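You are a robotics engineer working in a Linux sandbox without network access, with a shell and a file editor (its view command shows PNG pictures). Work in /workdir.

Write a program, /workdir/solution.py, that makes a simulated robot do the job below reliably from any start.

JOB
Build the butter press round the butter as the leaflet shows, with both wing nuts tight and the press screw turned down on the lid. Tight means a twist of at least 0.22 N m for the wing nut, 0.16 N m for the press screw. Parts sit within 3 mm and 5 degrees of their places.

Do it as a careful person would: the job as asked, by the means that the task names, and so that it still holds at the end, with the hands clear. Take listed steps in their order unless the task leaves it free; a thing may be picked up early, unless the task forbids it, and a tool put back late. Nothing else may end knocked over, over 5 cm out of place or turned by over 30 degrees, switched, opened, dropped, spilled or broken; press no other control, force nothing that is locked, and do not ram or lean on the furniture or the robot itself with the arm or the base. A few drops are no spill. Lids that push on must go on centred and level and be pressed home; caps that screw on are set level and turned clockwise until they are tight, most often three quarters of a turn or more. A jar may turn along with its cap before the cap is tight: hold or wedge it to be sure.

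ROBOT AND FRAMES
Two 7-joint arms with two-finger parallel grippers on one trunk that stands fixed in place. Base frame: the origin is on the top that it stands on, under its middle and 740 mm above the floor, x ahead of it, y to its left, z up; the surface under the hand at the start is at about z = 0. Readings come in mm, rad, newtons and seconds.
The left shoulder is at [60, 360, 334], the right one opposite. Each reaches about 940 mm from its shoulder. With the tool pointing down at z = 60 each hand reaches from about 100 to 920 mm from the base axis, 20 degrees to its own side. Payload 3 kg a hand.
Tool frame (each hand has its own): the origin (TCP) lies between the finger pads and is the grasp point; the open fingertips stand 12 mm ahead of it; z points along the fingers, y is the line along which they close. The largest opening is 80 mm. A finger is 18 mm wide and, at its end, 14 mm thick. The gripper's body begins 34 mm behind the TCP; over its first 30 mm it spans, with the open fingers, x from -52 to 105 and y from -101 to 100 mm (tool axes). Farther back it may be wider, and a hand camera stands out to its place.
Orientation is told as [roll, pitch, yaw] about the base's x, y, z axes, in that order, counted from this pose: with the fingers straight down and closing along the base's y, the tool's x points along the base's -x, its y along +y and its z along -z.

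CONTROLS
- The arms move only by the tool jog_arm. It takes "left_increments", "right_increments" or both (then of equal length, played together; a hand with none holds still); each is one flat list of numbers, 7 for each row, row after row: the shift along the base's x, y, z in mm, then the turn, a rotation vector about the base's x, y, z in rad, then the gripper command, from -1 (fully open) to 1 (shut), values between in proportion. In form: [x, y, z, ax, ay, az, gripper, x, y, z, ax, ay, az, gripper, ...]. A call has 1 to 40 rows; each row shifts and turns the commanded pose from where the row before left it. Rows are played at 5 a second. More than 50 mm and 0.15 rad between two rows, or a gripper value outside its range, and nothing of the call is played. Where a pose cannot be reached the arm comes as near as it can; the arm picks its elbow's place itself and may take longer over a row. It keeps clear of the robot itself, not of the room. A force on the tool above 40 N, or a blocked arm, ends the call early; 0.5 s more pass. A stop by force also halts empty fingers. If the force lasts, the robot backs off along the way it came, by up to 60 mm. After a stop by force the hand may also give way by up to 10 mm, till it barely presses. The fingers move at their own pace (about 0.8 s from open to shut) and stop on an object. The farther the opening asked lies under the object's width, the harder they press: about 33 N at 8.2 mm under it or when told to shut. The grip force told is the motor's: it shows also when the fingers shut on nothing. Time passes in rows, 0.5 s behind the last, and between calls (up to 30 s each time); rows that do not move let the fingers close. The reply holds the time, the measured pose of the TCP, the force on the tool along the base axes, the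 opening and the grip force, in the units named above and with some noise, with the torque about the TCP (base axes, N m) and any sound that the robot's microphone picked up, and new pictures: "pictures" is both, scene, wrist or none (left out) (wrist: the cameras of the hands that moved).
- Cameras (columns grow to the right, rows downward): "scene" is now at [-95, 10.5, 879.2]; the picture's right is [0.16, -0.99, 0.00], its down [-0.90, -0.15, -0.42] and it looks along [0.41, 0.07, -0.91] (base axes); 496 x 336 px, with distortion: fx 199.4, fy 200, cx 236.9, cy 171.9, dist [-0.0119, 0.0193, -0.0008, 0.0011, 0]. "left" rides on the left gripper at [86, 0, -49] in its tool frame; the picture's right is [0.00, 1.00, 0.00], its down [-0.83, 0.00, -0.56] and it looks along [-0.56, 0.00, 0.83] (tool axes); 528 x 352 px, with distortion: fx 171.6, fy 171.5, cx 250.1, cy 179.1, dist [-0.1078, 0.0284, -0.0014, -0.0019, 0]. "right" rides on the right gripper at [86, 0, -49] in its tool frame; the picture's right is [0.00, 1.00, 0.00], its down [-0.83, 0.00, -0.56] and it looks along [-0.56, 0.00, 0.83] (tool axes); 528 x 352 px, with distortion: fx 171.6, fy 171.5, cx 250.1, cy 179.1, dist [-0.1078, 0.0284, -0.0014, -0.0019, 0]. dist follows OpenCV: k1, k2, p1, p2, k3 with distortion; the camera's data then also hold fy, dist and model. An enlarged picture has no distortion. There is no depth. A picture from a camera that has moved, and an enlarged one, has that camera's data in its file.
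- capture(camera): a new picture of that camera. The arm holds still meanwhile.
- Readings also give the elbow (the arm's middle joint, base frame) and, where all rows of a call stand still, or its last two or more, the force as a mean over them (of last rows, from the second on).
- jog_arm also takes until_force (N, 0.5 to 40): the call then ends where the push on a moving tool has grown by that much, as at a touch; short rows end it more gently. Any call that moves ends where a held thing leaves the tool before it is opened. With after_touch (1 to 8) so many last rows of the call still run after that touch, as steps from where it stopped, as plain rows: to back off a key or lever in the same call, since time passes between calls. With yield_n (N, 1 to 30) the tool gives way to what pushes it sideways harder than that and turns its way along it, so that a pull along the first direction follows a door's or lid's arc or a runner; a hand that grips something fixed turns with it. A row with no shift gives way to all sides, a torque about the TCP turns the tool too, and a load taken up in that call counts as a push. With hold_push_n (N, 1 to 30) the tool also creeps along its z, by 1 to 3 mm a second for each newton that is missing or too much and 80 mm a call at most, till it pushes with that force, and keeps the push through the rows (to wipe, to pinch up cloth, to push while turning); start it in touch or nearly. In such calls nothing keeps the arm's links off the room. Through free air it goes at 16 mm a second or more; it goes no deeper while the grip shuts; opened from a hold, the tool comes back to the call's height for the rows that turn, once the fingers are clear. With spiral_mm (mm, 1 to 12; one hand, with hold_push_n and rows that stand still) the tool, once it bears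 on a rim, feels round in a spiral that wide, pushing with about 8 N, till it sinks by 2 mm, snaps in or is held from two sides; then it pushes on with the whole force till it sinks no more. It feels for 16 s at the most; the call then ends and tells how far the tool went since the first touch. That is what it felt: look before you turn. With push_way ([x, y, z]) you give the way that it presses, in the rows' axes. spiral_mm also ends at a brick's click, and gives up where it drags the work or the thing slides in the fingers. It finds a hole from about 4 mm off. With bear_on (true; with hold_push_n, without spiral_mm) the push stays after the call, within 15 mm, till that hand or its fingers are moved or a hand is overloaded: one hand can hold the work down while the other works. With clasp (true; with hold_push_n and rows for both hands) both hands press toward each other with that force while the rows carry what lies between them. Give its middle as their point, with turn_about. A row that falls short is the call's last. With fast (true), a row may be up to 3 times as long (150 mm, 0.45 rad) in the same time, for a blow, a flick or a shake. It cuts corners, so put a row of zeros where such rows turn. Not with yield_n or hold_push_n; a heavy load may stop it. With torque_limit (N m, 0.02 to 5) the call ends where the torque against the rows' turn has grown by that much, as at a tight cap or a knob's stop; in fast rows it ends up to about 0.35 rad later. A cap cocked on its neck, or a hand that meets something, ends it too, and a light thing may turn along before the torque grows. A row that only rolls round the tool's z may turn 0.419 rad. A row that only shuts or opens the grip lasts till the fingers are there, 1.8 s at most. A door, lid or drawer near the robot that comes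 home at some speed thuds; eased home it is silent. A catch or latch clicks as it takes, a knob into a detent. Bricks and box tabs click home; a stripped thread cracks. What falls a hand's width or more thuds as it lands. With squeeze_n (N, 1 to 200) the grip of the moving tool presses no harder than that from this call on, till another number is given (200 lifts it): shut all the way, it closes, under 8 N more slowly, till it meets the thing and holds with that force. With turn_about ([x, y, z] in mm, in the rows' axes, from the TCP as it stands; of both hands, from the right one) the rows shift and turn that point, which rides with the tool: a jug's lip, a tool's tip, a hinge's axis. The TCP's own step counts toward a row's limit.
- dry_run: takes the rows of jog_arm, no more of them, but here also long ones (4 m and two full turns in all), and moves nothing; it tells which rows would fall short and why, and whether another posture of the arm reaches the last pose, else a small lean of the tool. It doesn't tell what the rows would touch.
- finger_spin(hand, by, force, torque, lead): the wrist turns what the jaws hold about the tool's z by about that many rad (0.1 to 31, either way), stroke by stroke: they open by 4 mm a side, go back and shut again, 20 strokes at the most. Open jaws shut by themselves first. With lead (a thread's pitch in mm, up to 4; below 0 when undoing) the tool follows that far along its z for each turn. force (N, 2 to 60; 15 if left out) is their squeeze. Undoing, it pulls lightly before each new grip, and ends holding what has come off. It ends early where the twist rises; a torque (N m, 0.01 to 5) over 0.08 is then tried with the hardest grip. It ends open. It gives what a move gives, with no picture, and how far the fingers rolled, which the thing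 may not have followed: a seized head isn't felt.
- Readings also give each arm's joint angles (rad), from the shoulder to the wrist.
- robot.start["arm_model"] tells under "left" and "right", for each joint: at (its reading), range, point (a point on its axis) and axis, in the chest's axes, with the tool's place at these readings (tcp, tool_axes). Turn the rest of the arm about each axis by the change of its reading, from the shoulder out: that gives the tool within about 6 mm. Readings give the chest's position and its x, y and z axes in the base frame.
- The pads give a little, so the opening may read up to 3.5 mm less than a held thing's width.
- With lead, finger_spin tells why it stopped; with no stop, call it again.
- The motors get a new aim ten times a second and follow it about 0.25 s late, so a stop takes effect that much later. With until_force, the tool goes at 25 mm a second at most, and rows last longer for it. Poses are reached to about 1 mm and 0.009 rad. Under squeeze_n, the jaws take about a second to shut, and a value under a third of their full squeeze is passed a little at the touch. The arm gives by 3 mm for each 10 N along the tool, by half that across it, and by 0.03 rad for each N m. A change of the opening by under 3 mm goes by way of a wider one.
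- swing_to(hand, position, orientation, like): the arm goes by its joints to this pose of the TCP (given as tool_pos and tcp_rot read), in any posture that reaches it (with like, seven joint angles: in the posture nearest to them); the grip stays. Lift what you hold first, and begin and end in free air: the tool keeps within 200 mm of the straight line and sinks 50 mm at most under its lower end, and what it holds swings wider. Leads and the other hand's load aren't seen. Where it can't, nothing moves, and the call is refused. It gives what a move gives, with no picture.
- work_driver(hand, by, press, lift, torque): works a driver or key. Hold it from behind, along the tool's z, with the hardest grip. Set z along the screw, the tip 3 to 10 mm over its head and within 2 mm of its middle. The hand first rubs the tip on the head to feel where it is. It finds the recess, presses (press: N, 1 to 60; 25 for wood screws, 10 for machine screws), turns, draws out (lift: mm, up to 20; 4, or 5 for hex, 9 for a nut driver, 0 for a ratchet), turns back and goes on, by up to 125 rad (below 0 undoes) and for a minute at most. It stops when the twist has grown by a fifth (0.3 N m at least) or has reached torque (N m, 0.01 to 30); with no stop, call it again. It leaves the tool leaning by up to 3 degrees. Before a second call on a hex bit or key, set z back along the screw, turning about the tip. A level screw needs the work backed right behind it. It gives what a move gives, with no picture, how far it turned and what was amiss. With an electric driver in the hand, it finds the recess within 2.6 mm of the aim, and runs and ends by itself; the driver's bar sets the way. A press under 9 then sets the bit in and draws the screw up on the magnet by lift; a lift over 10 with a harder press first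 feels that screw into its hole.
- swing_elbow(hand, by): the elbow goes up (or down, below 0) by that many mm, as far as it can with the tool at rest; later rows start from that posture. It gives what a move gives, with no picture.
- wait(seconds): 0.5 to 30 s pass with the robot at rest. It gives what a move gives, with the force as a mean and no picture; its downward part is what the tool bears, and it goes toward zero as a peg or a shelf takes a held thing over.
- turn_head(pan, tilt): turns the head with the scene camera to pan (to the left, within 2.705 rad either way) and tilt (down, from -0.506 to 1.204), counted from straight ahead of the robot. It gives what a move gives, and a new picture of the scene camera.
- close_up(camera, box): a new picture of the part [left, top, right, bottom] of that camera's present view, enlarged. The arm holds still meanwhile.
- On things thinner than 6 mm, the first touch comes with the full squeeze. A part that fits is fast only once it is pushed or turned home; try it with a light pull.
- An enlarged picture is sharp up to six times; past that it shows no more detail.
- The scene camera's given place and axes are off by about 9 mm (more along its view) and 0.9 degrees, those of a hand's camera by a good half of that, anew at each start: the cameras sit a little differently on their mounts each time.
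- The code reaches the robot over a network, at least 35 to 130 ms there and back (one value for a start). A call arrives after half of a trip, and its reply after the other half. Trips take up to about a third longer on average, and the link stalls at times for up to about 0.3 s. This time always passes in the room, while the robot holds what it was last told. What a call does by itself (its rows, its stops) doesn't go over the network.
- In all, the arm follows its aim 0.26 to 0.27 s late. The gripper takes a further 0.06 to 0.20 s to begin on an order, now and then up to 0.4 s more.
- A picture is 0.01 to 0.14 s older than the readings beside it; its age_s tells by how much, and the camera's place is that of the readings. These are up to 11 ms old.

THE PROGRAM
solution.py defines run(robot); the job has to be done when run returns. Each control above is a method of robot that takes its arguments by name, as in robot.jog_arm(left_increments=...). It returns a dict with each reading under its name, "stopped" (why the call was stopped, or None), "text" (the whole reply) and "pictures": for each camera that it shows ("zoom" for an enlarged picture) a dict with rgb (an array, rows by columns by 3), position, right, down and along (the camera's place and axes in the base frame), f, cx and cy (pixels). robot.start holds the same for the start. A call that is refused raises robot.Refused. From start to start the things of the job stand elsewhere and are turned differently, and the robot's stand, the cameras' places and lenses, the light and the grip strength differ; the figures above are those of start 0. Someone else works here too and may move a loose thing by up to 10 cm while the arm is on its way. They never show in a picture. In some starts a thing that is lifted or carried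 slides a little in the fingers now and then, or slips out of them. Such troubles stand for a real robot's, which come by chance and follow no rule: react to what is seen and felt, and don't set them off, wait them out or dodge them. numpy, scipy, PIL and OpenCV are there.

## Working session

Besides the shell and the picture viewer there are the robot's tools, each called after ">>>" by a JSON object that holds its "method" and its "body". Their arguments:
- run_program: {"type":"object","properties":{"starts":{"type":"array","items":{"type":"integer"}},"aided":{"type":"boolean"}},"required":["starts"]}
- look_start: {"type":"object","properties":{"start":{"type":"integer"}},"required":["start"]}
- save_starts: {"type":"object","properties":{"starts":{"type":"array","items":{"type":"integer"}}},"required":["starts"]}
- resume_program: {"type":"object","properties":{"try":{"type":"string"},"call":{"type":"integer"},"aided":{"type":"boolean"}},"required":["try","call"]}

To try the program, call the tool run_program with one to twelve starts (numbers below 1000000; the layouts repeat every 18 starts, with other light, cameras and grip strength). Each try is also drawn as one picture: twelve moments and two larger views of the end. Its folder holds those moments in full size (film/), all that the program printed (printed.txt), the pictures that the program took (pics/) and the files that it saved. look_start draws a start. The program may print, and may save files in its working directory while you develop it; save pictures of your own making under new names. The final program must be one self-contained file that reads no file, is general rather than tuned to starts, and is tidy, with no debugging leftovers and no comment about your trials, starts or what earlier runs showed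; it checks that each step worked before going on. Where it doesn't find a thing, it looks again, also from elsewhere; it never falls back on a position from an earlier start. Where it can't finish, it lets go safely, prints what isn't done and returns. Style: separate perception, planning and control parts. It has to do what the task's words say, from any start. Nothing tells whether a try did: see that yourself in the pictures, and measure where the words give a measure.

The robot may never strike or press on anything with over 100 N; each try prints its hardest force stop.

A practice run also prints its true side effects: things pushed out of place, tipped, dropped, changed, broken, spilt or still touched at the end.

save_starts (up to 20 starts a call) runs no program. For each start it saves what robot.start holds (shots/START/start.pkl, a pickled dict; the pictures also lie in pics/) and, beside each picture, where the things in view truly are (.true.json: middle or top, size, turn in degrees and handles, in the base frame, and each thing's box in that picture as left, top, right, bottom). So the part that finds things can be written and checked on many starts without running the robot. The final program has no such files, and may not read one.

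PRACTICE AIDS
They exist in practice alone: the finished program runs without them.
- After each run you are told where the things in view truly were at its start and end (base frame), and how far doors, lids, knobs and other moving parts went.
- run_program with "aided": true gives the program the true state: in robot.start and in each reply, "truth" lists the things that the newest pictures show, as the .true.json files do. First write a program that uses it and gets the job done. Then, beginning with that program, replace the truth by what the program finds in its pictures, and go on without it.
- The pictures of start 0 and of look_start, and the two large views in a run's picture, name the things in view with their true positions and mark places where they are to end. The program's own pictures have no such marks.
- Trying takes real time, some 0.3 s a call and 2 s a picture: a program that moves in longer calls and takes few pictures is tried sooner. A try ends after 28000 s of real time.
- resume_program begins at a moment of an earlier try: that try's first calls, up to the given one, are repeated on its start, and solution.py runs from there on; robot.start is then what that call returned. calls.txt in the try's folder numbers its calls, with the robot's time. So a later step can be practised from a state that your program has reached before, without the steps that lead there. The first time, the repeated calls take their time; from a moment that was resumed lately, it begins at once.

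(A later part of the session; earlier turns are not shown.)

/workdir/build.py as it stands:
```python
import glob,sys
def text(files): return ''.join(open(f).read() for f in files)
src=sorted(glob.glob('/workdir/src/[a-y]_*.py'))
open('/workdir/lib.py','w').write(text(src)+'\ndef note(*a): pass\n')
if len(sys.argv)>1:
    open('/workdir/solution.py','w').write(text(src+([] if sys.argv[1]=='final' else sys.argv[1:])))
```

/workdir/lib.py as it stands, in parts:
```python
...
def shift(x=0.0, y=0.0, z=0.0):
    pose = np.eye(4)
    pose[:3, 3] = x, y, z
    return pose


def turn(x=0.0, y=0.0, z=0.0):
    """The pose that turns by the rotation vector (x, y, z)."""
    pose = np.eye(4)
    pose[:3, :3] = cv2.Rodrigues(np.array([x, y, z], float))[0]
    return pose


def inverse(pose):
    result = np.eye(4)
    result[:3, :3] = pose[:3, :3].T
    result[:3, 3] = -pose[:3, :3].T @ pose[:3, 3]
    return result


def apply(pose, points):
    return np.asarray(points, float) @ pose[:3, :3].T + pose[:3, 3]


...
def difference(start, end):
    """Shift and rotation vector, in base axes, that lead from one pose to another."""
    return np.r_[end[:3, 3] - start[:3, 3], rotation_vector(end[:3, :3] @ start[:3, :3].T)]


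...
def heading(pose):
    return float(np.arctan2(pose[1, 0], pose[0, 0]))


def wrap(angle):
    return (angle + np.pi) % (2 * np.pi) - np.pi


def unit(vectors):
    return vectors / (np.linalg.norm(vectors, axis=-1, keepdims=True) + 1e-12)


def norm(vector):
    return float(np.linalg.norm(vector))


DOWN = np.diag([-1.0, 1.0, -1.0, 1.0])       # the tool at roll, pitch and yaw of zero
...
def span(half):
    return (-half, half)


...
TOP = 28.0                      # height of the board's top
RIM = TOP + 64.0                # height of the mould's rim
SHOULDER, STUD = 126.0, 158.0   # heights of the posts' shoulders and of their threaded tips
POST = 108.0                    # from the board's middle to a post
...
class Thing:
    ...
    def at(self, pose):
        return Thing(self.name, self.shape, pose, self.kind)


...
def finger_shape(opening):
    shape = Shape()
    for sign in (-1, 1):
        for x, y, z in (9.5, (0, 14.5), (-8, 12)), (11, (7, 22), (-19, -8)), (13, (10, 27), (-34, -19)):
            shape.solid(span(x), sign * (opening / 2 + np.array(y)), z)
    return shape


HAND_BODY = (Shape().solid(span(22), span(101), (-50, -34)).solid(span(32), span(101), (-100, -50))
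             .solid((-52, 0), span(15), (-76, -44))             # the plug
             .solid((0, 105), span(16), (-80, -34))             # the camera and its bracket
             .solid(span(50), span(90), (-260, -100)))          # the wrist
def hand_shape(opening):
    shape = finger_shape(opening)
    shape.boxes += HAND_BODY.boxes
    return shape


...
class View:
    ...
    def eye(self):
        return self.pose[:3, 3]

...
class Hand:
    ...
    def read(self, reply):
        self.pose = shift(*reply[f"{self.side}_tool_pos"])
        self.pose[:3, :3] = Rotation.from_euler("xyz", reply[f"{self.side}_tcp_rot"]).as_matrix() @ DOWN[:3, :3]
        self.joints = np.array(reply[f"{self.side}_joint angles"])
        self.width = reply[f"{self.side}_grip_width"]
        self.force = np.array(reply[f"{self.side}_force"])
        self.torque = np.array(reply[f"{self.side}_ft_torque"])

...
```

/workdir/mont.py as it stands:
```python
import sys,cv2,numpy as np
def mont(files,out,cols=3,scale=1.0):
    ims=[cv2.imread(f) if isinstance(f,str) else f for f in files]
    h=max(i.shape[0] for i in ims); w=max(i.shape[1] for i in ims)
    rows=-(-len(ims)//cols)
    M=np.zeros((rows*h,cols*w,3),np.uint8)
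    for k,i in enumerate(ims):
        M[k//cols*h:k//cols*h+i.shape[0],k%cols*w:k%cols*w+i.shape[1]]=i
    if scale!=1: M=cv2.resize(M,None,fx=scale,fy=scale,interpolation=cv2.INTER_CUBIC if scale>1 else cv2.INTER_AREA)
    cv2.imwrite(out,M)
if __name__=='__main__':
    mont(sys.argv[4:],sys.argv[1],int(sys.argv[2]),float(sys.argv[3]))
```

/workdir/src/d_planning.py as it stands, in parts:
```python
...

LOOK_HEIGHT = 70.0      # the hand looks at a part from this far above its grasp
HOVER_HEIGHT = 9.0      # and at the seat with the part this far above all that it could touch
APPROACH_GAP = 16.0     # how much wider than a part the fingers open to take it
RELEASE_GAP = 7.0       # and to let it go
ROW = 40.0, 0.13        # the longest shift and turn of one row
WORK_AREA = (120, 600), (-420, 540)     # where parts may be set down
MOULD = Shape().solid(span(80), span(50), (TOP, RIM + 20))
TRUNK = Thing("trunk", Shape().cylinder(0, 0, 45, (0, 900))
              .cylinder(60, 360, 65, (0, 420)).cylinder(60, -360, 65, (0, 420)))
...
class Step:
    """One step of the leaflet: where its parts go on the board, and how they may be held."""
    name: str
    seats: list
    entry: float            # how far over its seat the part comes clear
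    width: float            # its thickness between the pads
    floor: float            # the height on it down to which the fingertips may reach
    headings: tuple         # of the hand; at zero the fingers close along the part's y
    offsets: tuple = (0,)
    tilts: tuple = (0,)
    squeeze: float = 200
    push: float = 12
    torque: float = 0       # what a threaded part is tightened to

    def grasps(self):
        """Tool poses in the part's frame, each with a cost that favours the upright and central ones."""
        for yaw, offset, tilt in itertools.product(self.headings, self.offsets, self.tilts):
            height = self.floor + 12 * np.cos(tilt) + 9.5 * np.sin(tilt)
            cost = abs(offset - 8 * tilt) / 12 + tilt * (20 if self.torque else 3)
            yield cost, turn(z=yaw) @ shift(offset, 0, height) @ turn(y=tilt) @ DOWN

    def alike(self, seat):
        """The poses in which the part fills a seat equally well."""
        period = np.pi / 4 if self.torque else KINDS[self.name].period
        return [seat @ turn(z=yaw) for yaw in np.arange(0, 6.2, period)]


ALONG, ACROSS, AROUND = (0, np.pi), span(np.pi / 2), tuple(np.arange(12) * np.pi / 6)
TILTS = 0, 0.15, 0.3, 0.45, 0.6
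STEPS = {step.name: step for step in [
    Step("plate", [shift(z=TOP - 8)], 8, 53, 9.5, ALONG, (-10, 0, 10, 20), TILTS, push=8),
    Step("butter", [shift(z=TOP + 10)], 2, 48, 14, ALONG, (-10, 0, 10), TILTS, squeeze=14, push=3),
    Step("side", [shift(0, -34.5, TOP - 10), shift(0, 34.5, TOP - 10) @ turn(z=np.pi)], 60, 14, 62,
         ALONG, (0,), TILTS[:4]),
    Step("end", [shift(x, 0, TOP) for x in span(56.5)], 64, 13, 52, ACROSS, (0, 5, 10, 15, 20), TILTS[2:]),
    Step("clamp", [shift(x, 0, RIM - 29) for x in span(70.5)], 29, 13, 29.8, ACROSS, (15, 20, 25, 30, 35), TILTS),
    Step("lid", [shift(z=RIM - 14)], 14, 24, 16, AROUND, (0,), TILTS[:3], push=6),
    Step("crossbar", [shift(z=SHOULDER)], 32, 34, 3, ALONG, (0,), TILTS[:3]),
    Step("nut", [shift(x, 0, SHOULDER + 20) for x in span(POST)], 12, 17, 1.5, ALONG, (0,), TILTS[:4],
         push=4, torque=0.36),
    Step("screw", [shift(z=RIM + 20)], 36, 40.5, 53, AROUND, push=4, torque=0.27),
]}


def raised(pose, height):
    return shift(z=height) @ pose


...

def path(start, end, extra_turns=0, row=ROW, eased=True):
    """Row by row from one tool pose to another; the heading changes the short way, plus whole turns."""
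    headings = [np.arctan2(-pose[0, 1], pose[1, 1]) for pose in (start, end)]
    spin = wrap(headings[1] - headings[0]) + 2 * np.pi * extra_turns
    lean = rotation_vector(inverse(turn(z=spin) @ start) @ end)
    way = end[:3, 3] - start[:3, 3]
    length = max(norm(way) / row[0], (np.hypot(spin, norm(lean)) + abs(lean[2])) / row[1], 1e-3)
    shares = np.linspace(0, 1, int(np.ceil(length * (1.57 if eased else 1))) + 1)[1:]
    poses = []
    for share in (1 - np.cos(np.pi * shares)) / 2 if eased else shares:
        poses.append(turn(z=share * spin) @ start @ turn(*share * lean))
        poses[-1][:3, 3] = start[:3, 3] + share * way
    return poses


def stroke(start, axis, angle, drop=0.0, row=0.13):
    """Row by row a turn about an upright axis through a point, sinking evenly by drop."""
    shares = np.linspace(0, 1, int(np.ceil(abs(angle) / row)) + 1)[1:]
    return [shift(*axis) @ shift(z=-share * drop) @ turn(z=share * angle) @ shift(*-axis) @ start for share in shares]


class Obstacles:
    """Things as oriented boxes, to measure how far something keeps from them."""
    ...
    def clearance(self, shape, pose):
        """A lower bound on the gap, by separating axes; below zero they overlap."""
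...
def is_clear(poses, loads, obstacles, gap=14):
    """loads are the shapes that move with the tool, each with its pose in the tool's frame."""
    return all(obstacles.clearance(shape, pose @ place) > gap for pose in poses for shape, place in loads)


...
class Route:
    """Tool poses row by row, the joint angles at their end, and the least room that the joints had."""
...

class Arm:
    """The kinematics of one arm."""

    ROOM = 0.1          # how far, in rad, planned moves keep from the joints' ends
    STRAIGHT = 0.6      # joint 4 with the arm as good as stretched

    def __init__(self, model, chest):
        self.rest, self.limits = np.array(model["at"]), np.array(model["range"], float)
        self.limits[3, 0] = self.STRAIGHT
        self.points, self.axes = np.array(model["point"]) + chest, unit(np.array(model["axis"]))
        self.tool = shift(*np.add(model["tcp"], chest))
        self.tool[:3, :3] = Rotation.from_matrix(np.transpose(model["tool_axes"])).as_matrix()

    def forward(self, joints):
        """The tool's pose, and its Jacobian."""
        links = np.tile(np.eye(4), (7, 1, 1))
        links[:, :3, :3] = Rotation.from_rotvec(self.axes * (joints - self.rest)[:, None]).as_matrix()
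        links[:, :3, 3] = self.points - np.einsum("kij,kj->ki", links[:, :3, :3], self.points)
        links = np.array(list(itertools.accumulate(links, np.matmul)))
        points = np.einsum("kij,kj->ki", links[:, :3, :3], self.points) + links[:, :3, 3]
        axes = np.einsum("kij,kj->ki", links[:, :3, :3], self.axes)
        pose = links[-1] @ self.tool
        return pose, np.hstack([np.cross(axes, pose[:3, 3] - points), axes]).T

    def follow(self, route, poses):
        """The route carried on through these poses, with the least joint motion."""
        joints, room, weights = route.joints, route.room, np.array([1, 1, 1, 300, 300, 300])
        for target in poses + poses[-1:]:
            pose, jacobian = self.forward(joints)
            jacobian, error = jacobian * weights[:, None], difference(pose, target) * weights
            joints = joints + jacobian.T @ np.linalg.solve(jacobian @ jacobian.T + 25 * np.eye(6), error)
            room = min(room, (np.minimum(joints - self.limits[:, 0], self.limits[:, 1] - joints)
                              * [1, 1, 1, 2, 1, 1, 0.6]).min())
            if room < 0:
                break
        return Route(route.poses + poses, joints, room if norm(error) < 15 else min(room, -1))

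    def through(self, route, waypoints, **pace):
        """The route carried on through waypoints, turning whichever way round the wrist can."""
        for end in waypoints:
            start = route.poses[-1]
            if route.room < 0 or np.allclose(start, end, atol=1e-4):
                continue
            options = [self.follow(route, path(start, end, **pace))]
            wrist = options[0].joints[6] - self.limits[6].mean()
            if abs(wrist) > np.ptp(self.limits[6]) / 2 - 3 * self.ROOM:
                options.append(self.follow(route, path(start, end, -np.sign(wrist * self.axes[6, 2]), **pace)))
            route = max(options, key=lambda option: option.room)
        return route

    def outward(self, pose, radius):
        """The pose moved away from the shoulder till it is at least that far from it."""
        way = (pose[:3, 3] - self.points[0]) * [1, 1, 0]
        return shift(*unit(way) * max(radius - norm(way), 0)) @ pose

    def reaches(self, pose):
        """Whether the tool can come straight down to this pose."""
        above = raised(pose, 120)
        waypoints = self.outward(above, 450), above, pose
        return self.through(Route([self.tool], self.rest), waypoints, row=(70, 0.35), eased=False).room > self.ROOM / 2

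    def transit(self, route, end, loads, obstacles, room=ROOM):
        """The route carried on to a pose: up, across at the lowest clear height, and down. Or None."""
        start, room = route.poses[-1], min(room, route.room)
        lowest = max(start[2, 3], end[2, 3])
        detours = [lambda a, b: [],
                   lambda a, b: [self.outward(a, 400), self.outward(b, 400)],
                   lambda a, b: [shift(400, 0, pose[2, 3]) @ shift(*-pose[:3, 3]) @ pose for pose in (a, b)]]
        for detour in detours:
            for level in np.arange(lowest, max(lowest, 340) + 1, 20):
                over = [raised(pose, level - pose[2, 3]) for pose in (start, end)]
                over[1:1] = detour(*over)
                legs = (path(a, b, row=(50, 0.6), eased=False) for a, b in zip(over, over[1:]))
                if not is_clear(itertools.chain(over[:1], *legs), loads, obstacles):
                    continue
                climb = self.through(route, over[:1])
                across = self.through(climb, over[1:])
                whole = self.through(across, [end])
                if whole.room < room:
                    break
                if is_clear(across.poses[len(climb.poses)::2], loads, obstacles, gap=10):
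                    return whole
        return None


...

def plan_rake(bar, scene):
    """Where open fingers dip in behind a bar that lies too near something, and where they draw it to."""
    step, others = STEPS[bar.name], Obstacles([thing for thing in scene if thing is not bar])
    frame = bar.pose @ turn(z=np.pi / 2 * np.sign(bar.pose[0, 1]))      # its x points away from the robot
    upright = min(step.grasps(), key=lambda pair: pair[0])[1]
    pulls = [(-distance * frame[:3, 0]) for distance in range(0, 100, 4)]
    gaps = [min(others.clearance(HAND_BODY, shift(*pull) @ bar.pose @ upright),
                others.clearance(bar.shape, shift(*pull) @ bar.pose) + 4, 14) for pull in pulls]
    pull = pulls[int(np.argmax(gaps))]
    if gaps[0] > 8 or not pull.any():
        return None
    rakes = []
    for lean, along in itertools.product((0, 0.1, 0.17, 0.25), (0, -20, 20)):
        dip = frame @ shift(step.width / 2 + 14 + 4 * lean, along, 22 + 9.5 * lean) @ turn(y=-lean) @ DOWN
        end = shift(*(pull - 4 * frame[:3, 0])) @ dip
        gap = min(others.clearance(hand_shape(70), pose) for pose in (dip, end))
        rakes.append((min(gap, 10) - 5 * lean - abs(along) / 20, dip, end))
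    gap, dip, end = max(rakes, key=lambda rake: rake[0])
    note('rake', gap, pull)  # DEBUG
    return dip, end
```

```bash
cd /workdir && python - <<'E'
s=open('src/d_planning.py').read()
i=s.index('class Arm:'); j=s.index('def plan_rake')
s=s[:i]+'''class Arm:
    """The kinematics of one arm."""

    ROOM = 0.1          # how far, in rad, planned moves keep from the joints' ends
    ELBOW = 0.5, 3.1    # the ends of joint 4, with that room, between as good as stretched and folded
    WRIST = 210, 88     # from the TCP back to the last link, and from there across to the wrist
    FOLDED = 240        # the wrist keeps this far from the shoulder where it has the choice

    def __init__(self, model, chest):
        self.zero, self.limits = np.array(model["at"]), np.array(model["range"], float)
        self.limits[3] = self.ELBOW
        self.points, self.axes = np.array(model["point"]) + chest, unit(np.array(model["axis"]))
        self.tool = shift(*np.add(model["tcp"], chest))
        self.tool[:3, :3] = Rotation.from_matrix(np.transpose(model["tool_axes"])).as_matrix()
        self.descents = {}

    def forward(self, joints):
        """The tool's pose, and its Jacobian."""
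        links = np.tile(np.eye(4), (7, 1, 1))
        links[:, :3, :3] = Rotation.from_rotvec(self.axes * (joints - self.zero)[:, None]).as_matrix()
        links[:, :3, 3] = self.points - np.einsum("kij,kj->ki", links[:, :3, :3], self.points)
        links = np.array(list(itertools.accumulate(links, np.matmul)))
        points = np.einsum("kij,kj->ki", links[:, :3, :3], self.points) + links[:, :3, 3]
        axes = np.einsum("kij,kj->ki", links[:, :3, :3], self.axes)
        pose = links[-1] @ self.tool
        return pose, np.hstack([np.cross(axes, pose[:3, 3] - points), axes]).T

    def follow(self, route, poses):
        """The route carried on through these poses, with the least joint motion."""
        joints, room, weights = route.joints, route.room, np.array([1, 1, 1, 300, 300, 300])
        for target in poses + poses[-1:]:
            pose, jacobian = self.forward(joints)
            jacobian, error = jacobian * weights[:, None], difference(pose, target) * weights
            joints = joints + jacobian.T @ np.linalg.solve(jacobian @ jacobian.T + 25 * np.eye(6), error)
            room = min(room, (np.minimum(joints - self.limits[:, 0], self.limits[:, 1] - joints)
                              * [1, 1, 1, 1.3, 1, 1, 0.6]).min())
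            if room < 0:
                break
        return Route(route.poses + poses, joints, room if norm(error) < 15 else min(room, -1))

    def posture(self, pose):
        """A route that consists of this pose alone, reached with the elbow straight up."""
        way = pose[:3, 3] - self.points[0]
        joints = np.array([self.axes[0, 2] * np.arctan2(way[1], way[0]), 0, 0, 1.9, 0, 1.2, 0])
        spin = -self.axes[6, 2] * (hand_heading(pose) - hand_heading(self.forward(joints)[0]))
        joints[6] = self.limits[6].mean() + wrap(-spin - self.limits[6].mean())
        route = self.follow(Route([], joints), path(self.forward(joints)[0], pose, row=(70, 0.3), eased=False))
        return Route([pose], route.joints, route.room)

    def fold(self, pose):
        """How far the wrist is from the shoulder."""
        way = apply(inverse(pose), self.points[0]) + [0, 0, self.WRIST[0]]
        return np.hypot(way[2], np.hypot(*way[:2]) - self.WRIST[1])

    def outward(self, pose, least=FOLDED):
        """The pose moved away from the shoulder, if need be, till the arm need not fold too much."""
        for _ in range(8):
            lack = least - self.fold(pose)
            if lack < 0.3:
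                break
            pose = shift(*lack * unit((pose[:3, 3] - self.points[0]) * [1, 1, 0])) @ pose
        return pose

    def leg(self, start, end, extra_turns=0):
        """A path that bends round the shoulder where the straight one would come too near it."""
        least, poses = min(self.FOLDED, self.fold(start), self.fold(end)), [start]
        for pose in path(start, end, extra_turns):
            bent = self.outward(pose, least)
            too_far = norm(bent[:3, 3] - poses[-1][:3, 3]) > ROW[0] + 5
            poses += path(poses[-1], bent, eased=False) if too_far else [bent]
        return poses[1:]

    def through(self, route, waypoints):
        """The route carried on through waypoints, turning whichever way round the wrist can."""
        for end in waypoints:
            start = route.poses[-1]
            if route.room < 0 or np.allclose(start, end, atol=1e-4):
                continue
            options = [self.follow(route, self.leg(start, end))]
            wrist = options[0].joints[6] - self.limits[6].mean()
            if abs(wrist) > np.ptp(self.limits[6]) / 2 - 3 * self.ROOM:
                options.append(self.follow(route, self.leg(start, end, -np.sign(wrist * self.axes[6, 2]))))
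            route = max(options, key=lambda option: option.room)
        return route

    def over(self, pose, height):
        return self.outward(raised(pose, height - pose[2, 3]))

    def descent(self, pose, depth):
        """The route from high above down to a pose, the last stretch of it plumb."""
        key = pose.tobytes(), depth
        if key not in self.descents:
            waypoints = [self.outward(raised(pose, max(LOOK_HEIGHT, depth))), raised(pose, depth), pose]
            hopeless = self.fold(pose) > 730 or self.fold(waypoints[1]) < 200
            self.descents[key] = (Route([pose], self.zero, -1) if hopeless else
                                  self.through(self.posture(self.over(pose, READY_HEIGHT)), waypoints))
        return self.descents[key]

    def reaches(self, pose, depth=30):
        return self.descent(pose, depth).room >= self.ROOM

    def transit(self, route, end, loads, obstacles, room=ROOM):
        """The route carried on to a pose: up, across at the lowest clear height, and down. Or None."""
        start, room = route.poses[-1], min(room, route.room)
        lowest, tries = max(start[2, 3], end[2, 3]), 0
        for by_middle, level in itertools.product((False, True), np.arange(lowest, max(lowest, 340) + 1, 20)):
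            over = [self.over(start, level), self.over(end, level)]
            if by_middle:
                over[1:1] = [shift(400, 0, level) @ shift(*-pose[:3, 3]) @ pose for pose in over]
            legs = (path(a, b, row=(50, 0.6), eased=False) for a, b in zip(over, over[1:]))
            if not is_clear(itertools.chain(over[:1], *legs), loads, obstacles):
                continue
            climb = self.through(route, over[:1])
            across = self.through(climb, over[1:])
            whole = self.through(across, [end])
            stretches = ((whole.poses[len(route.poses):len(climb.poses)], 1),
                         (whole.poses[len(climb.poses):len(across.poses):2], 10),
                         (whole.poses[len(across.poses):], 1))
            if whole.room >= room and all(is_clear(poses, loads, obstacles, gap) for poses, gap in stretches):
                return whole
            tries += 1
            if tries > 3:
                break
        return None


@dataclass
class Plan:
    """Which hand takes which part how, and to which pose."""
    cost: float
    hand: "Hand"
    part: Thing
    grasp: np.ndarray       # the tool in the part's frame
    goal: np.ndarray        # the part in the base frame
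    route: Route = None


def crowding(tool, opening, obstacles):
    """What it costs that the hand comes near other things in this pose."""
    body = obstacles.clearance(HAND_BODY, tool)
    fingers = obstacles.clearance(finger_shape(opening), tool) if body > 2.5 else 0
    return np.inf if fingers < 0.3 else (max(13 - body, 0) / 4) ** 2 + max(1.5 - fingers, 0) / 2


def plan_moves(step, parts, goals, hands, scene, seated=True, dearest=25):
    """Ways to bring one of the parts to one of the goals, the best first."""
    ideas, entry = [], step.entry if seated else 0
    for part in parts:
        others = Obstacles([thing for thing in scene if thing is not part])
        for cost, grasp in step.grasps():
            cost += crowding(part.pose @ grasp, step.width + APPROACH_GAP, others)
            for goal in goals if cost < dearest else []:
                total = cost + crowding(goal @ grasp, step.width + RELEASE_GAP, others)
                total += abs(wrap(heading(goal) - heading(part.pose))) / 6
                ideas += [Plan(total + hand.reluctance(part.pose), hand, part, grasp, goal) for hand in hands]
    for plan in sorted((idea for idea in ideas if idea.cost < dearest), key=lambda idea: idea.cost):
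        arm, pick, place = plan.hand.arm, plan.part.pose @ plan.grasp, plan.goal @ plan.grasp
        if not (arm.reaches(pick, step.depth) and arm.reaches(place, entry + HOVER_HEIGHT)):
            continue
        hand = [(hand_shape(step.width + APPROACH_GAP), shift())]
        others = Obstacles([thing for thing in scene if thing is not plan.part])
        route = arm.descent(pick, step.depth)
        if not is_clear(route.poses[::2], hand, others, gap=0):
            continue
        load = [(hand_shape(step.width), shift()), (plan.part.shape, inverse(plan.grasp))]
        route = arm.through(route, [raised(pick, step.depth)])
        route = arm.transit(route, raised(place, entry + HOVER_HEIGHT), load, others)
        route = route and arm.through(route, [place])
        if route and seated and step.torque:
            route = arm.follow(route, stroke(place, plan.goal[:3, 3], -np.pi - 0.2))
        if route and route.room >= arm.ROOM:
            plan.route = route
            yield plan


def free_spots(part, scene):
    """Poses on the table where the part would stand clear of all else, the best first."""
    obstacles, spots = Obstacles([thing for thing in scene if thing is not part]), []
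    low, high = np.array(WORK_AREA).T
    yaws = heading(part.pose) + np.array([0, -0.15, 0.15, -0.8, 0.8, np.pi / 2])
    for x, y, yaw in itertools.product(*(np.arange(*ends, 20) for ends in WORK_AREA), yaws):
        pose = shift(x, y) @ turn(z=yaw)
        corners = apply(pose, part.shape.corners())[:, :2]
        if (corners > low).all() and (corners < high).all():
            gap = obstacles.clearance(part.shape, raised(pose, 1))
            if gap > 8:
                spots.append((norm(pose[:2, 3] - part.pose[:2, 3]) / 15 - min(gap, 30), pose))
    return [pose for _, pose in sorted(spots, key=lambda pair: pair[0])]


def plan_detours(step, part, goals, hands, scene, later=(), dearest=5):
    """Ways to set a part down where a hand can take it on to a goal, also with the later things about."""
    future = [thing for thing in scene if thing is not part] + list(later)
    obstacles, opening = Obstacles(future), step.width + APPROACH_GAP
    grasps = sorted(step.grasps(), key=lambda pair: pair[0])
    grasps = [(cost, grasp) for cost, grasp in grasps if cost < dearest]
    givers = [hand for hand in hands if any(hand.arm.reaches(part.pose @ grasp, step.depth) for _, grasp in step.grasps())]
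    takers = [hand for hand in hands if any(hand.arm.reaches(goal @ grasp) for goal in goals for _, grasp in grasps)]
    spots = (spot for spot in free_spots(part, future)
             if all(any(280 < hand.arm.fold(raised(spot, 125) @ DOWN) < 660 for hand in group) for group in (givers, takers))
             and any(cost + crowding(spot @ grasp, opening, obstacles) < dearest - 1 for cost, grasp in grasps))
    for spot in itertools.islice(spots, 25):
        there = next(plan_moves(step, [part], step.alike(spot)[::4 if step.torque else 1], givers, scene, False), None)
        moved = part.at(spot)
        if there and next(plan_moves(step, [moved], goals, takers, future + [moved], dearest=dearest), None):
            yield there


'''+s[j:]
s=s.replace('''    headings = [np.arctan2(-pose[0, 1], pose[1, 1]) for pose in (start, end)]
    spin = wrap(headings[1] - headings[0]) + 2 * np.pi * extra_turns
''','''    spin = wrap(hand_heading(end) - hand_heading(start)) + 2 * np.pi * extra_turns
''')
s=s.replace('''def path(start''','''def hand_heading(tool):
    return float(np.arctan2(-tool[0, 1], tool[1, 1]))


def path(start''')
s=s.replace('''        spin = -self.axes[6, 2] * (hand_heading(pose) - hand_heading(self.forward(joints)[0]))
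        joints[6] = self.limits[6].mean() + wrap(-spin - self.limits[6].mean())
''','''        spin = np.sign(self.axes[6, 2]) * (hand_heading(pose) - hand_heading(self.forward(joints)[0]))
        joints[6] = self.limits[6].mean() + wrap(spin - self.limits[6].mean())
''')
s=s.replace('''LOOK_HEIGHT = 70.0 ''','''READY_HEIGHT = 330.0    # an empty hand swings from place to place at this height
LOOK_HEIGHT = 70.0 ''')
i=s.index('STEPS = {'); j=s.index('def raised')
s=s[:i]+'''STEPS = {step.name: step for step in [
    Step("plate", [shift(z=TOP - 8)], 8, 15, 53, 9.5, ALONG, (-20, -10, 0, 10, 20), TILTS, push=8),
    Step("butter", [shift(z=TOP + 10)], 2, 30, 48, 14, ALONG, (-20, -10, 0, 10), TILTS, squeeze=14, push=3),
    Step("side", [shift(0, -34.5, TOP - 10), shift(0, 34.5, TOP - 10) @ turn(z=np.pi)], 60, 18, 14, 62,
         ALONG, (0,), TILTS[:4]),
    Step("end", [shift(x, 0, TOP) for x in span(56.5)], 64, 22, 13, 52, ACROSS, (0, 5, 10, 15, 20), TILTS[2:]),
    Step("clamp", [shift(x, 0, RIM - 29) for x in span(70.5)], 29, 12, 13, 29.8, ACROSS, (15, 20, 25, 30, 35), TILTS),
    Step("lid", [shift(z=RIM - 14)], 14, 22, 24, 16, AROUND, (0,), TILTS[:4], push=6),
    Step("crossbar", [shift(z=SHOULDER)], 32, 22, 34, 3, ALONG, (-40, -20, 0, 20, 40), (0, 0.25, 0.5)),
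    Step("nut", [shift(x, 0, SHOULDER + 20) for x in span(POST)], 12, 25, 17, 1.5, ALONG, (0,), TILTS[:3],
         push=4, torque=0.36),
    Step("screw", [shift(z=RIM + 20)], 36, 22, 40.5, 53, AROUND, push=4, torque=0.27),
]}


'''+s[j:]
s=s.replace('''    width: float            # its''','''    depth: float            # how far it must rise from where it comes, and the fingers over it
    width: float            # its''')
s=s.replace("period = np.pi / 4 if self.torque","period = np.pi / 4 if self.torque")
open('src/d_planning.py','w').write(s)
E
cat > t2.py <<'E'
from dv import *
import sys,lib,json,glob
lib.note=lambda *a:print('   ',*a)
np.set_printoptions(precision=1,suppress=True,linewidth=200)
class H:
    def __init__(s,side,st):
        s.side=side; s.arm=Arm(st['arm_model'][side],np.array(st['chest position'])); s.sg=1 if side=='left' else -1
    def reluctance(s,p): return -s.sg*p[1,3]/300
for s in map(int,sys.argv[1:]):
    scene,_=pickle.load(open(f'tmp/scene{s}.pkl','rb')); st=pickle.load(open(f'shots/{s}/start.pkl','rb'))
    scene.append(TRUNK); hands=[H(h,st) for h in('left','right')]; B=scene[0]; built=[]
    print('start',s)
    bar=[t for t in scene if t.name=='crossbar'][0]; t0=time.time()
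    rk=plan_rake(bar,scene)
    if rk: print('  rake',rk[1][:3,3]-rk[0][:3,3],[bool(hh.arm.reaches(rk[0])) for hh in hands]); d=rk[1][:3,3]-rk[0][:3,3]; bar.pose=shift(*(d-4*unit(d)))@bar.pose
    step=STEPS['crossbar']; goals=step.alike(B.pose@step.seats[0]); later=[Thing('m',MOULD,B.pose)]
    if not next(plan_moves(step,[bar],goals,hands,scene+later,dearest=5),None):
        p=next(plan_detours(step,bar,goals,hands,scene,later),None)
        print('  park',bar.pose[:2,3],p and (p.hand.side,round(p.cost,1),p.goal[:2,3],round(heading(p.goal),2),Obstacles([t for t in scene if t is not bar]).clearance(bar.shape,p.goal)),time.time()-t0)
        if p: bar.pose=p.goal
    for n,step in STEPS.items():
        seats=list(step.seats)
        while seats:
            t0=time.time()
            parts=[t for t in scene if t.name==n and t not in built]
            goals=[B.pose@g for x in seats for g in step.alike(x)]
            p=next(plan_moves(step,parts,goals,hands,scene),None)
            if p is None:
                q=next(plan_detours(step,parts[0],goals,hands,scene),None); print('   RELAY',n,parts[0].pose[:2,3],q and (q.hand.side,q.goal[:2,3]),time.time()-t0)
                if q: parts[0].pose=q.goal; p=next(plan_moves(step,parts,goals,hands,scene),None)
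            if p is None: print('  ',n,'NONE',[t.pose[:2,3] for t in parts],round(time.time()-t0,1)); parts[0].pose=B.pose@seats.pop(); built.append(parts[0]); continue
            O=Obstacles([t for t in scene if t is not p.part])
            print('  ',n,p.part.pose[:2,3],p.hand.side,'cost %.1f'%p.cost,'g',p.grasp[:3,3],'tilt %.2f'%np.arccos(-p.grasp[2,2]),'body',*['%.1f'%O.clearance(HAND_BODY,x@p.grasp) for x in(p.part.pose,p.goal)],'room %.2f'%p.route.room,'rows',len(p.route.poses),'t',round(time.time()-t0,1))
            p.part.pose=p.goal; built.append(p.part)
            seats.pop(int(np.argmin([norm((B.pose@x-p.goal)[:3,3]) for x in seats])))
E
python build.py; export OMP_NUM_THREADS=1; python t2.py 1 2 3 4 5 6 > tmp/o1 2>&1 & python t2.py 7 8 12 13 16 17 > tmp/o2 2>&1; wait; cat tmp/o1 tmp/o2 | grep -E "start|rake \[|park|RELAY|NONE|butter|cost [4-9]|cost [1-9][0-9]|Error|t [1-9][0-9]\.[0-9]$" | cut -c1-170
```

```text
start 1
  rake [-52.   -0.2  -0. ] [True, True]
   butter [296.3 458.6] left cost 5.7 g [ 0.   0.  28.9] tilt 0.45 body 21.7 4.0 room 0.11 rows 68 t 2.0
   RELAY clamp [ 280.6 -141.3] None 8.585228443145752
   clamp NONE [array([ 280.6, -141.3])] 8.6
start 2
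   RELAY butter [240.9 462.1] None 5.239203453063965
   butter NONE [array([240.9, 462.1])] 5.2
   end [ 495.  -251.8] left cost 4.2 g [  0.  -15.   67.3] tilt 0.60 body 26.9 12.0 room 0.67 rows 54 t 0.4
   clamp [ 185.7 -157.7] right cost 5.1 g [  0.  -25.   44.1] tilt 0.30 body 9.9 7.6 room 0.16 rows 35 t 0.3
   nut [ 186.4 -233.9] left cost 7.1 g [ 0.   0.  15.8] tilt 0.30 body 20.8 35.9 room 0.10 rows 116 t 1.6
start 3
  rake [-60.    0.6   0. ] [True, True]
  park [437.5  61.7] None 8.990590810775757
   RELAY butter [277.  466.3] ('left', array([560., 480.])) 8.209173679351807
   butter [560. 480.] left cost 1.4 g [10.   0.  28.3] tilt 0.30 body 9.1 12.7 room 0.38 rows 71 t 8.5
   RELAY crossbar [437.5  61.7] None 7.117298126220703
   crossbar NONE [array([437.5,  61.7])] 7.1
start 4
  rake [-19.8  -2.7   0. ] [True, True]
  park [452.5  53. ] ('left', np.float64(2.2), array([160.,  60.]), 1.56, 39.65861753728628) 7.554669618606567
   RELAY plate [202.9 274.7] ('right', array([220., 280.])) 8.82431411743164
   butter [275.6 443.5] right cost 3.5 g [-10.    0.   28.3] tilt 0.30 body 20.5 12.7 room 0.36 rows 70 t 1.1
   end [ 478.5 -193.1] right cost 6.9 g [ 0.  15.  66.9] tilt 0.45 body 27.3 3.9 room 0.36 rows 35 t 0.6
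   end [ 479.2 -132.9] right cost 7.0 g [ 0.  15.  66.9] tilt 0.45 body 23.5 3.9 room 0.80 rows 30 t 0.3
   clamp [ 209.5 -150.2] left cost 4.0 g [ 0.  20.  44.7] tilt 0.45 body 11.6 11.0 room 0.47 rows 52 t 0.5
start 5
  rake [-27.8  -3.6   0. ] [True, True]
  park [438.   94.5] ('right', np.float64(4.5), array([460., 120.]), 1.85, 26.125420613558575) 5.860652446746826
   butter [274.8 438.7] left cost 1.4 g [-10.    0.   28.9] tilt 0.45 body 19.2 13.0 room 0.11 rows 58 t 0.5
   end [ 472.7 -171.1] right cost 6.9 g [  0.  -15.   66.9] tilt 0.45 body 27.2 3.9 room 0.36 rows 35 t 0.3
   crossbar [460. 120.] right cost 4.1 g [20.   0.  18.1] tilt 0.50 body 9.4 15.0 room 0.82 rows 32 t 0.1
   RELAY nut [ 215.3 -337.1] None 8.307058095932007
   nut NONE [array([ 215.3, -337.1])] 8.3
start 6
  rake [-39.9   3.1  -0. ] [True, True]
  park [427.1  60.2] ('left', np.float64(6.5), array([160.,  80.]), 1.64, 30.767814877641726) 6.369580268859863
   butter [280.7 465.2] left cost 1.4 g [-10.    0.   28.9] tilt 0.45 body 22.0 13.0 room 0.11 rows 75 t 1.2
   clamp [ 250.2 -164.8] left cost 4.4 g [ 0.  25.  45.1] tilt 0.60 body 14.8 17.5 room 0.50 rows 44 t 0.6
   RELAY clamp [ 273.1 -125.3] None 9.300281047821045
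   clamp NONE [array([ 273.1, -125.3])] 9.3
start 7
  rake [-31.9   2.4   0. ] [True, True]
  park [447.5  36.9] None 8.704761028289795
   RELAY plate [157.2 218.4] None 8.765009641647339
   plate NONE [array([157.2, 218.4])] 8.8
   RELAY butter [227.7 475.7] ('left', array([240., 340.])) 6.243578195571899
   butter [240. 340.] right cost 2.8 g [10.   0.  27.3] tilt 0.15 body 17.9 11.3 room 0.39 rows 52 t 6.6
   RELAY side [421.7 365.7] ('left', array([500., 460.])) 10.191921710968018
   side [500. 460.] left cost -0.7 g [ 0.  0. 74.] tilt 0.00 body 88.6 10.5 room 0.17 rows 72 t 10.6
   clamp [ 222.7 -139.7] left cost 4.4 g [ 0.  35.  44.1] tilt 0.30 body 23.2 15.2 room 0.22 rows 34 t 0.3
   RELAY crossbar [447.5  36.9] None 6.699880599975586
   crossbar NONE [array([447.5,  36.9])] 6.7
   RELAY nut [ 244.6 -357.9] None 13.578869581222534
   nut NONE [array([ 244.6, -357.9])] 13.6
start 8
  rake [-27.3  -6.4  -0. ] [True, True]
  park [451.7  -6.9] ('right', np.float64(1.0), array([440.,   0.]), 1.65, 11.415698682322173) 5.389474630355835
   butter [320.7 438.5] left cost 6.4 g [10.  -0.  28.9] tilt 0.45 body 3.8 13.0 room 0.11 rows 47 t 2.7
   RELAY nut [ 142.8 -247.3] None 8.17155933380127
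   nut NONE [array([ 142.8, -247.3])] 8.2
start 12
  rake [-15.7   2.9   0. ] [True, True]
   RELAY plate [215.1 287.9] None 10.605539560317993
   plate NONE [array([215.1, 287.9])] 10.6
   RELAY butter [238.6 475.5] ('left', array([440., 500.])) 7.02307653427124
   butter [440. 500.] left cost 0.3 g [10.   0.  28.3] tilt 0.30 body 11.7 12.7 room 0.41 rows 57 t 7.4
   end [ 474.3 -169.8] right cost 6.9 g [  0.  -15.   66.9] tilt 0.45 body 27.1 3.9 room 0.45 rows 35 t 0.3
   clamp [ 216.6 -132.9] right cost 4.2 g [  0.  -35.   45.1] tilt 0.60 body 13.8 17.5 room 0.41 rows 37 t 0.3
   nut [ 339.9 -353.9] left cost 5.8 g [ 0.   0.  13.5] tilt 0.00 body 4.4 35.5 room 0.25 rows 63 t 6.5
   RELAY nut [ 157. -242.] None 8.843065977096558
   nut NONE [array([ 157., -242.])] 8.8
start 13
  rake [-51.6   6.7  -0. ] [True, True]
  park [445.5  39.6] None 9.841957807540894
   butter [277.  442.2] right cost 3.5 g [-10.    0.   28.3] tilt 0.30 body 34.3 12.7 room 0.23 rows 67 t 1.0
   RELAY crossbar [445.5  39.6] None 7.0307958126068115
   crossbar NONE [array([445.5,  39.6])] 7.0
   RELAY nut [ 203.6 -238.2] None 8.075339317321777
   nut NONE [array([ 203.6, -238.2]), array([ 201.8, -237.7])] 8.1
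   RELAY nut [ 201.8 -237.7] None 7.780695676803589
   nut NONE [array([ 201.8, -237.7])] 7.8
start 16
  rake [-28.   -0.4  -0. ] [True, True]
  park [431.6  19.4] ('right', np.float64(3.9), array([440.,  80.]), 1.74, 17.875929870874046) 5.222763538360596
   butter [242.3 478.2] left cost 5.4 g [ 0.   0.  28.9] tilt 0.45 body 23.9 4.0 room 0.12 rows 57 t 1.5
   clamp [ 262.9 -136.2] left cost 4.5 g [ 0.  35.  44.1] tilt 0.30 body 20.7 15.2 room 0.14 rows 38 t 0.3
   RELAY nut [ 156.5 -230.5] None 7.633426189422607
   nut NONE [array([ 156.5, -230.5])] 7.6
start 17
  park [442.2 110.8] None 7.831059694290161
   RELAY plate [194.3 290.8] None 8.257293939590454
   plate NONE [array([194.3, 290.8])] 8.3
   butter [262.5 478.7] left cost 1.3 g [-10.    0.   28.9] tilt 0.45 body 29.3 13.0 room 0.13 rows 64 t 0.9
   end [ 443.2 -120.7] right cost 4.2 g [ 0.  10.  67.3] tilt 0.60 body 12.0 7.0 room 0.81 rows 33 t 0.3
   RELAY crossbar [442.2 110.8] None 6.543778419494629
   crossbar NONE [array([442.2, 110.8])] 6.5
   RELAY nut [ 221.7 -328.3] None 7.504782676696777
   nut NONE [array([ 221.7, -328.3]), array([ 187.9, -257. ])] 7.5
   RELAY nut [ 187.9 -257. ] None 7.531027555465698
   nut NONE [array([ 187.9, -257. ])] 7.5
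```

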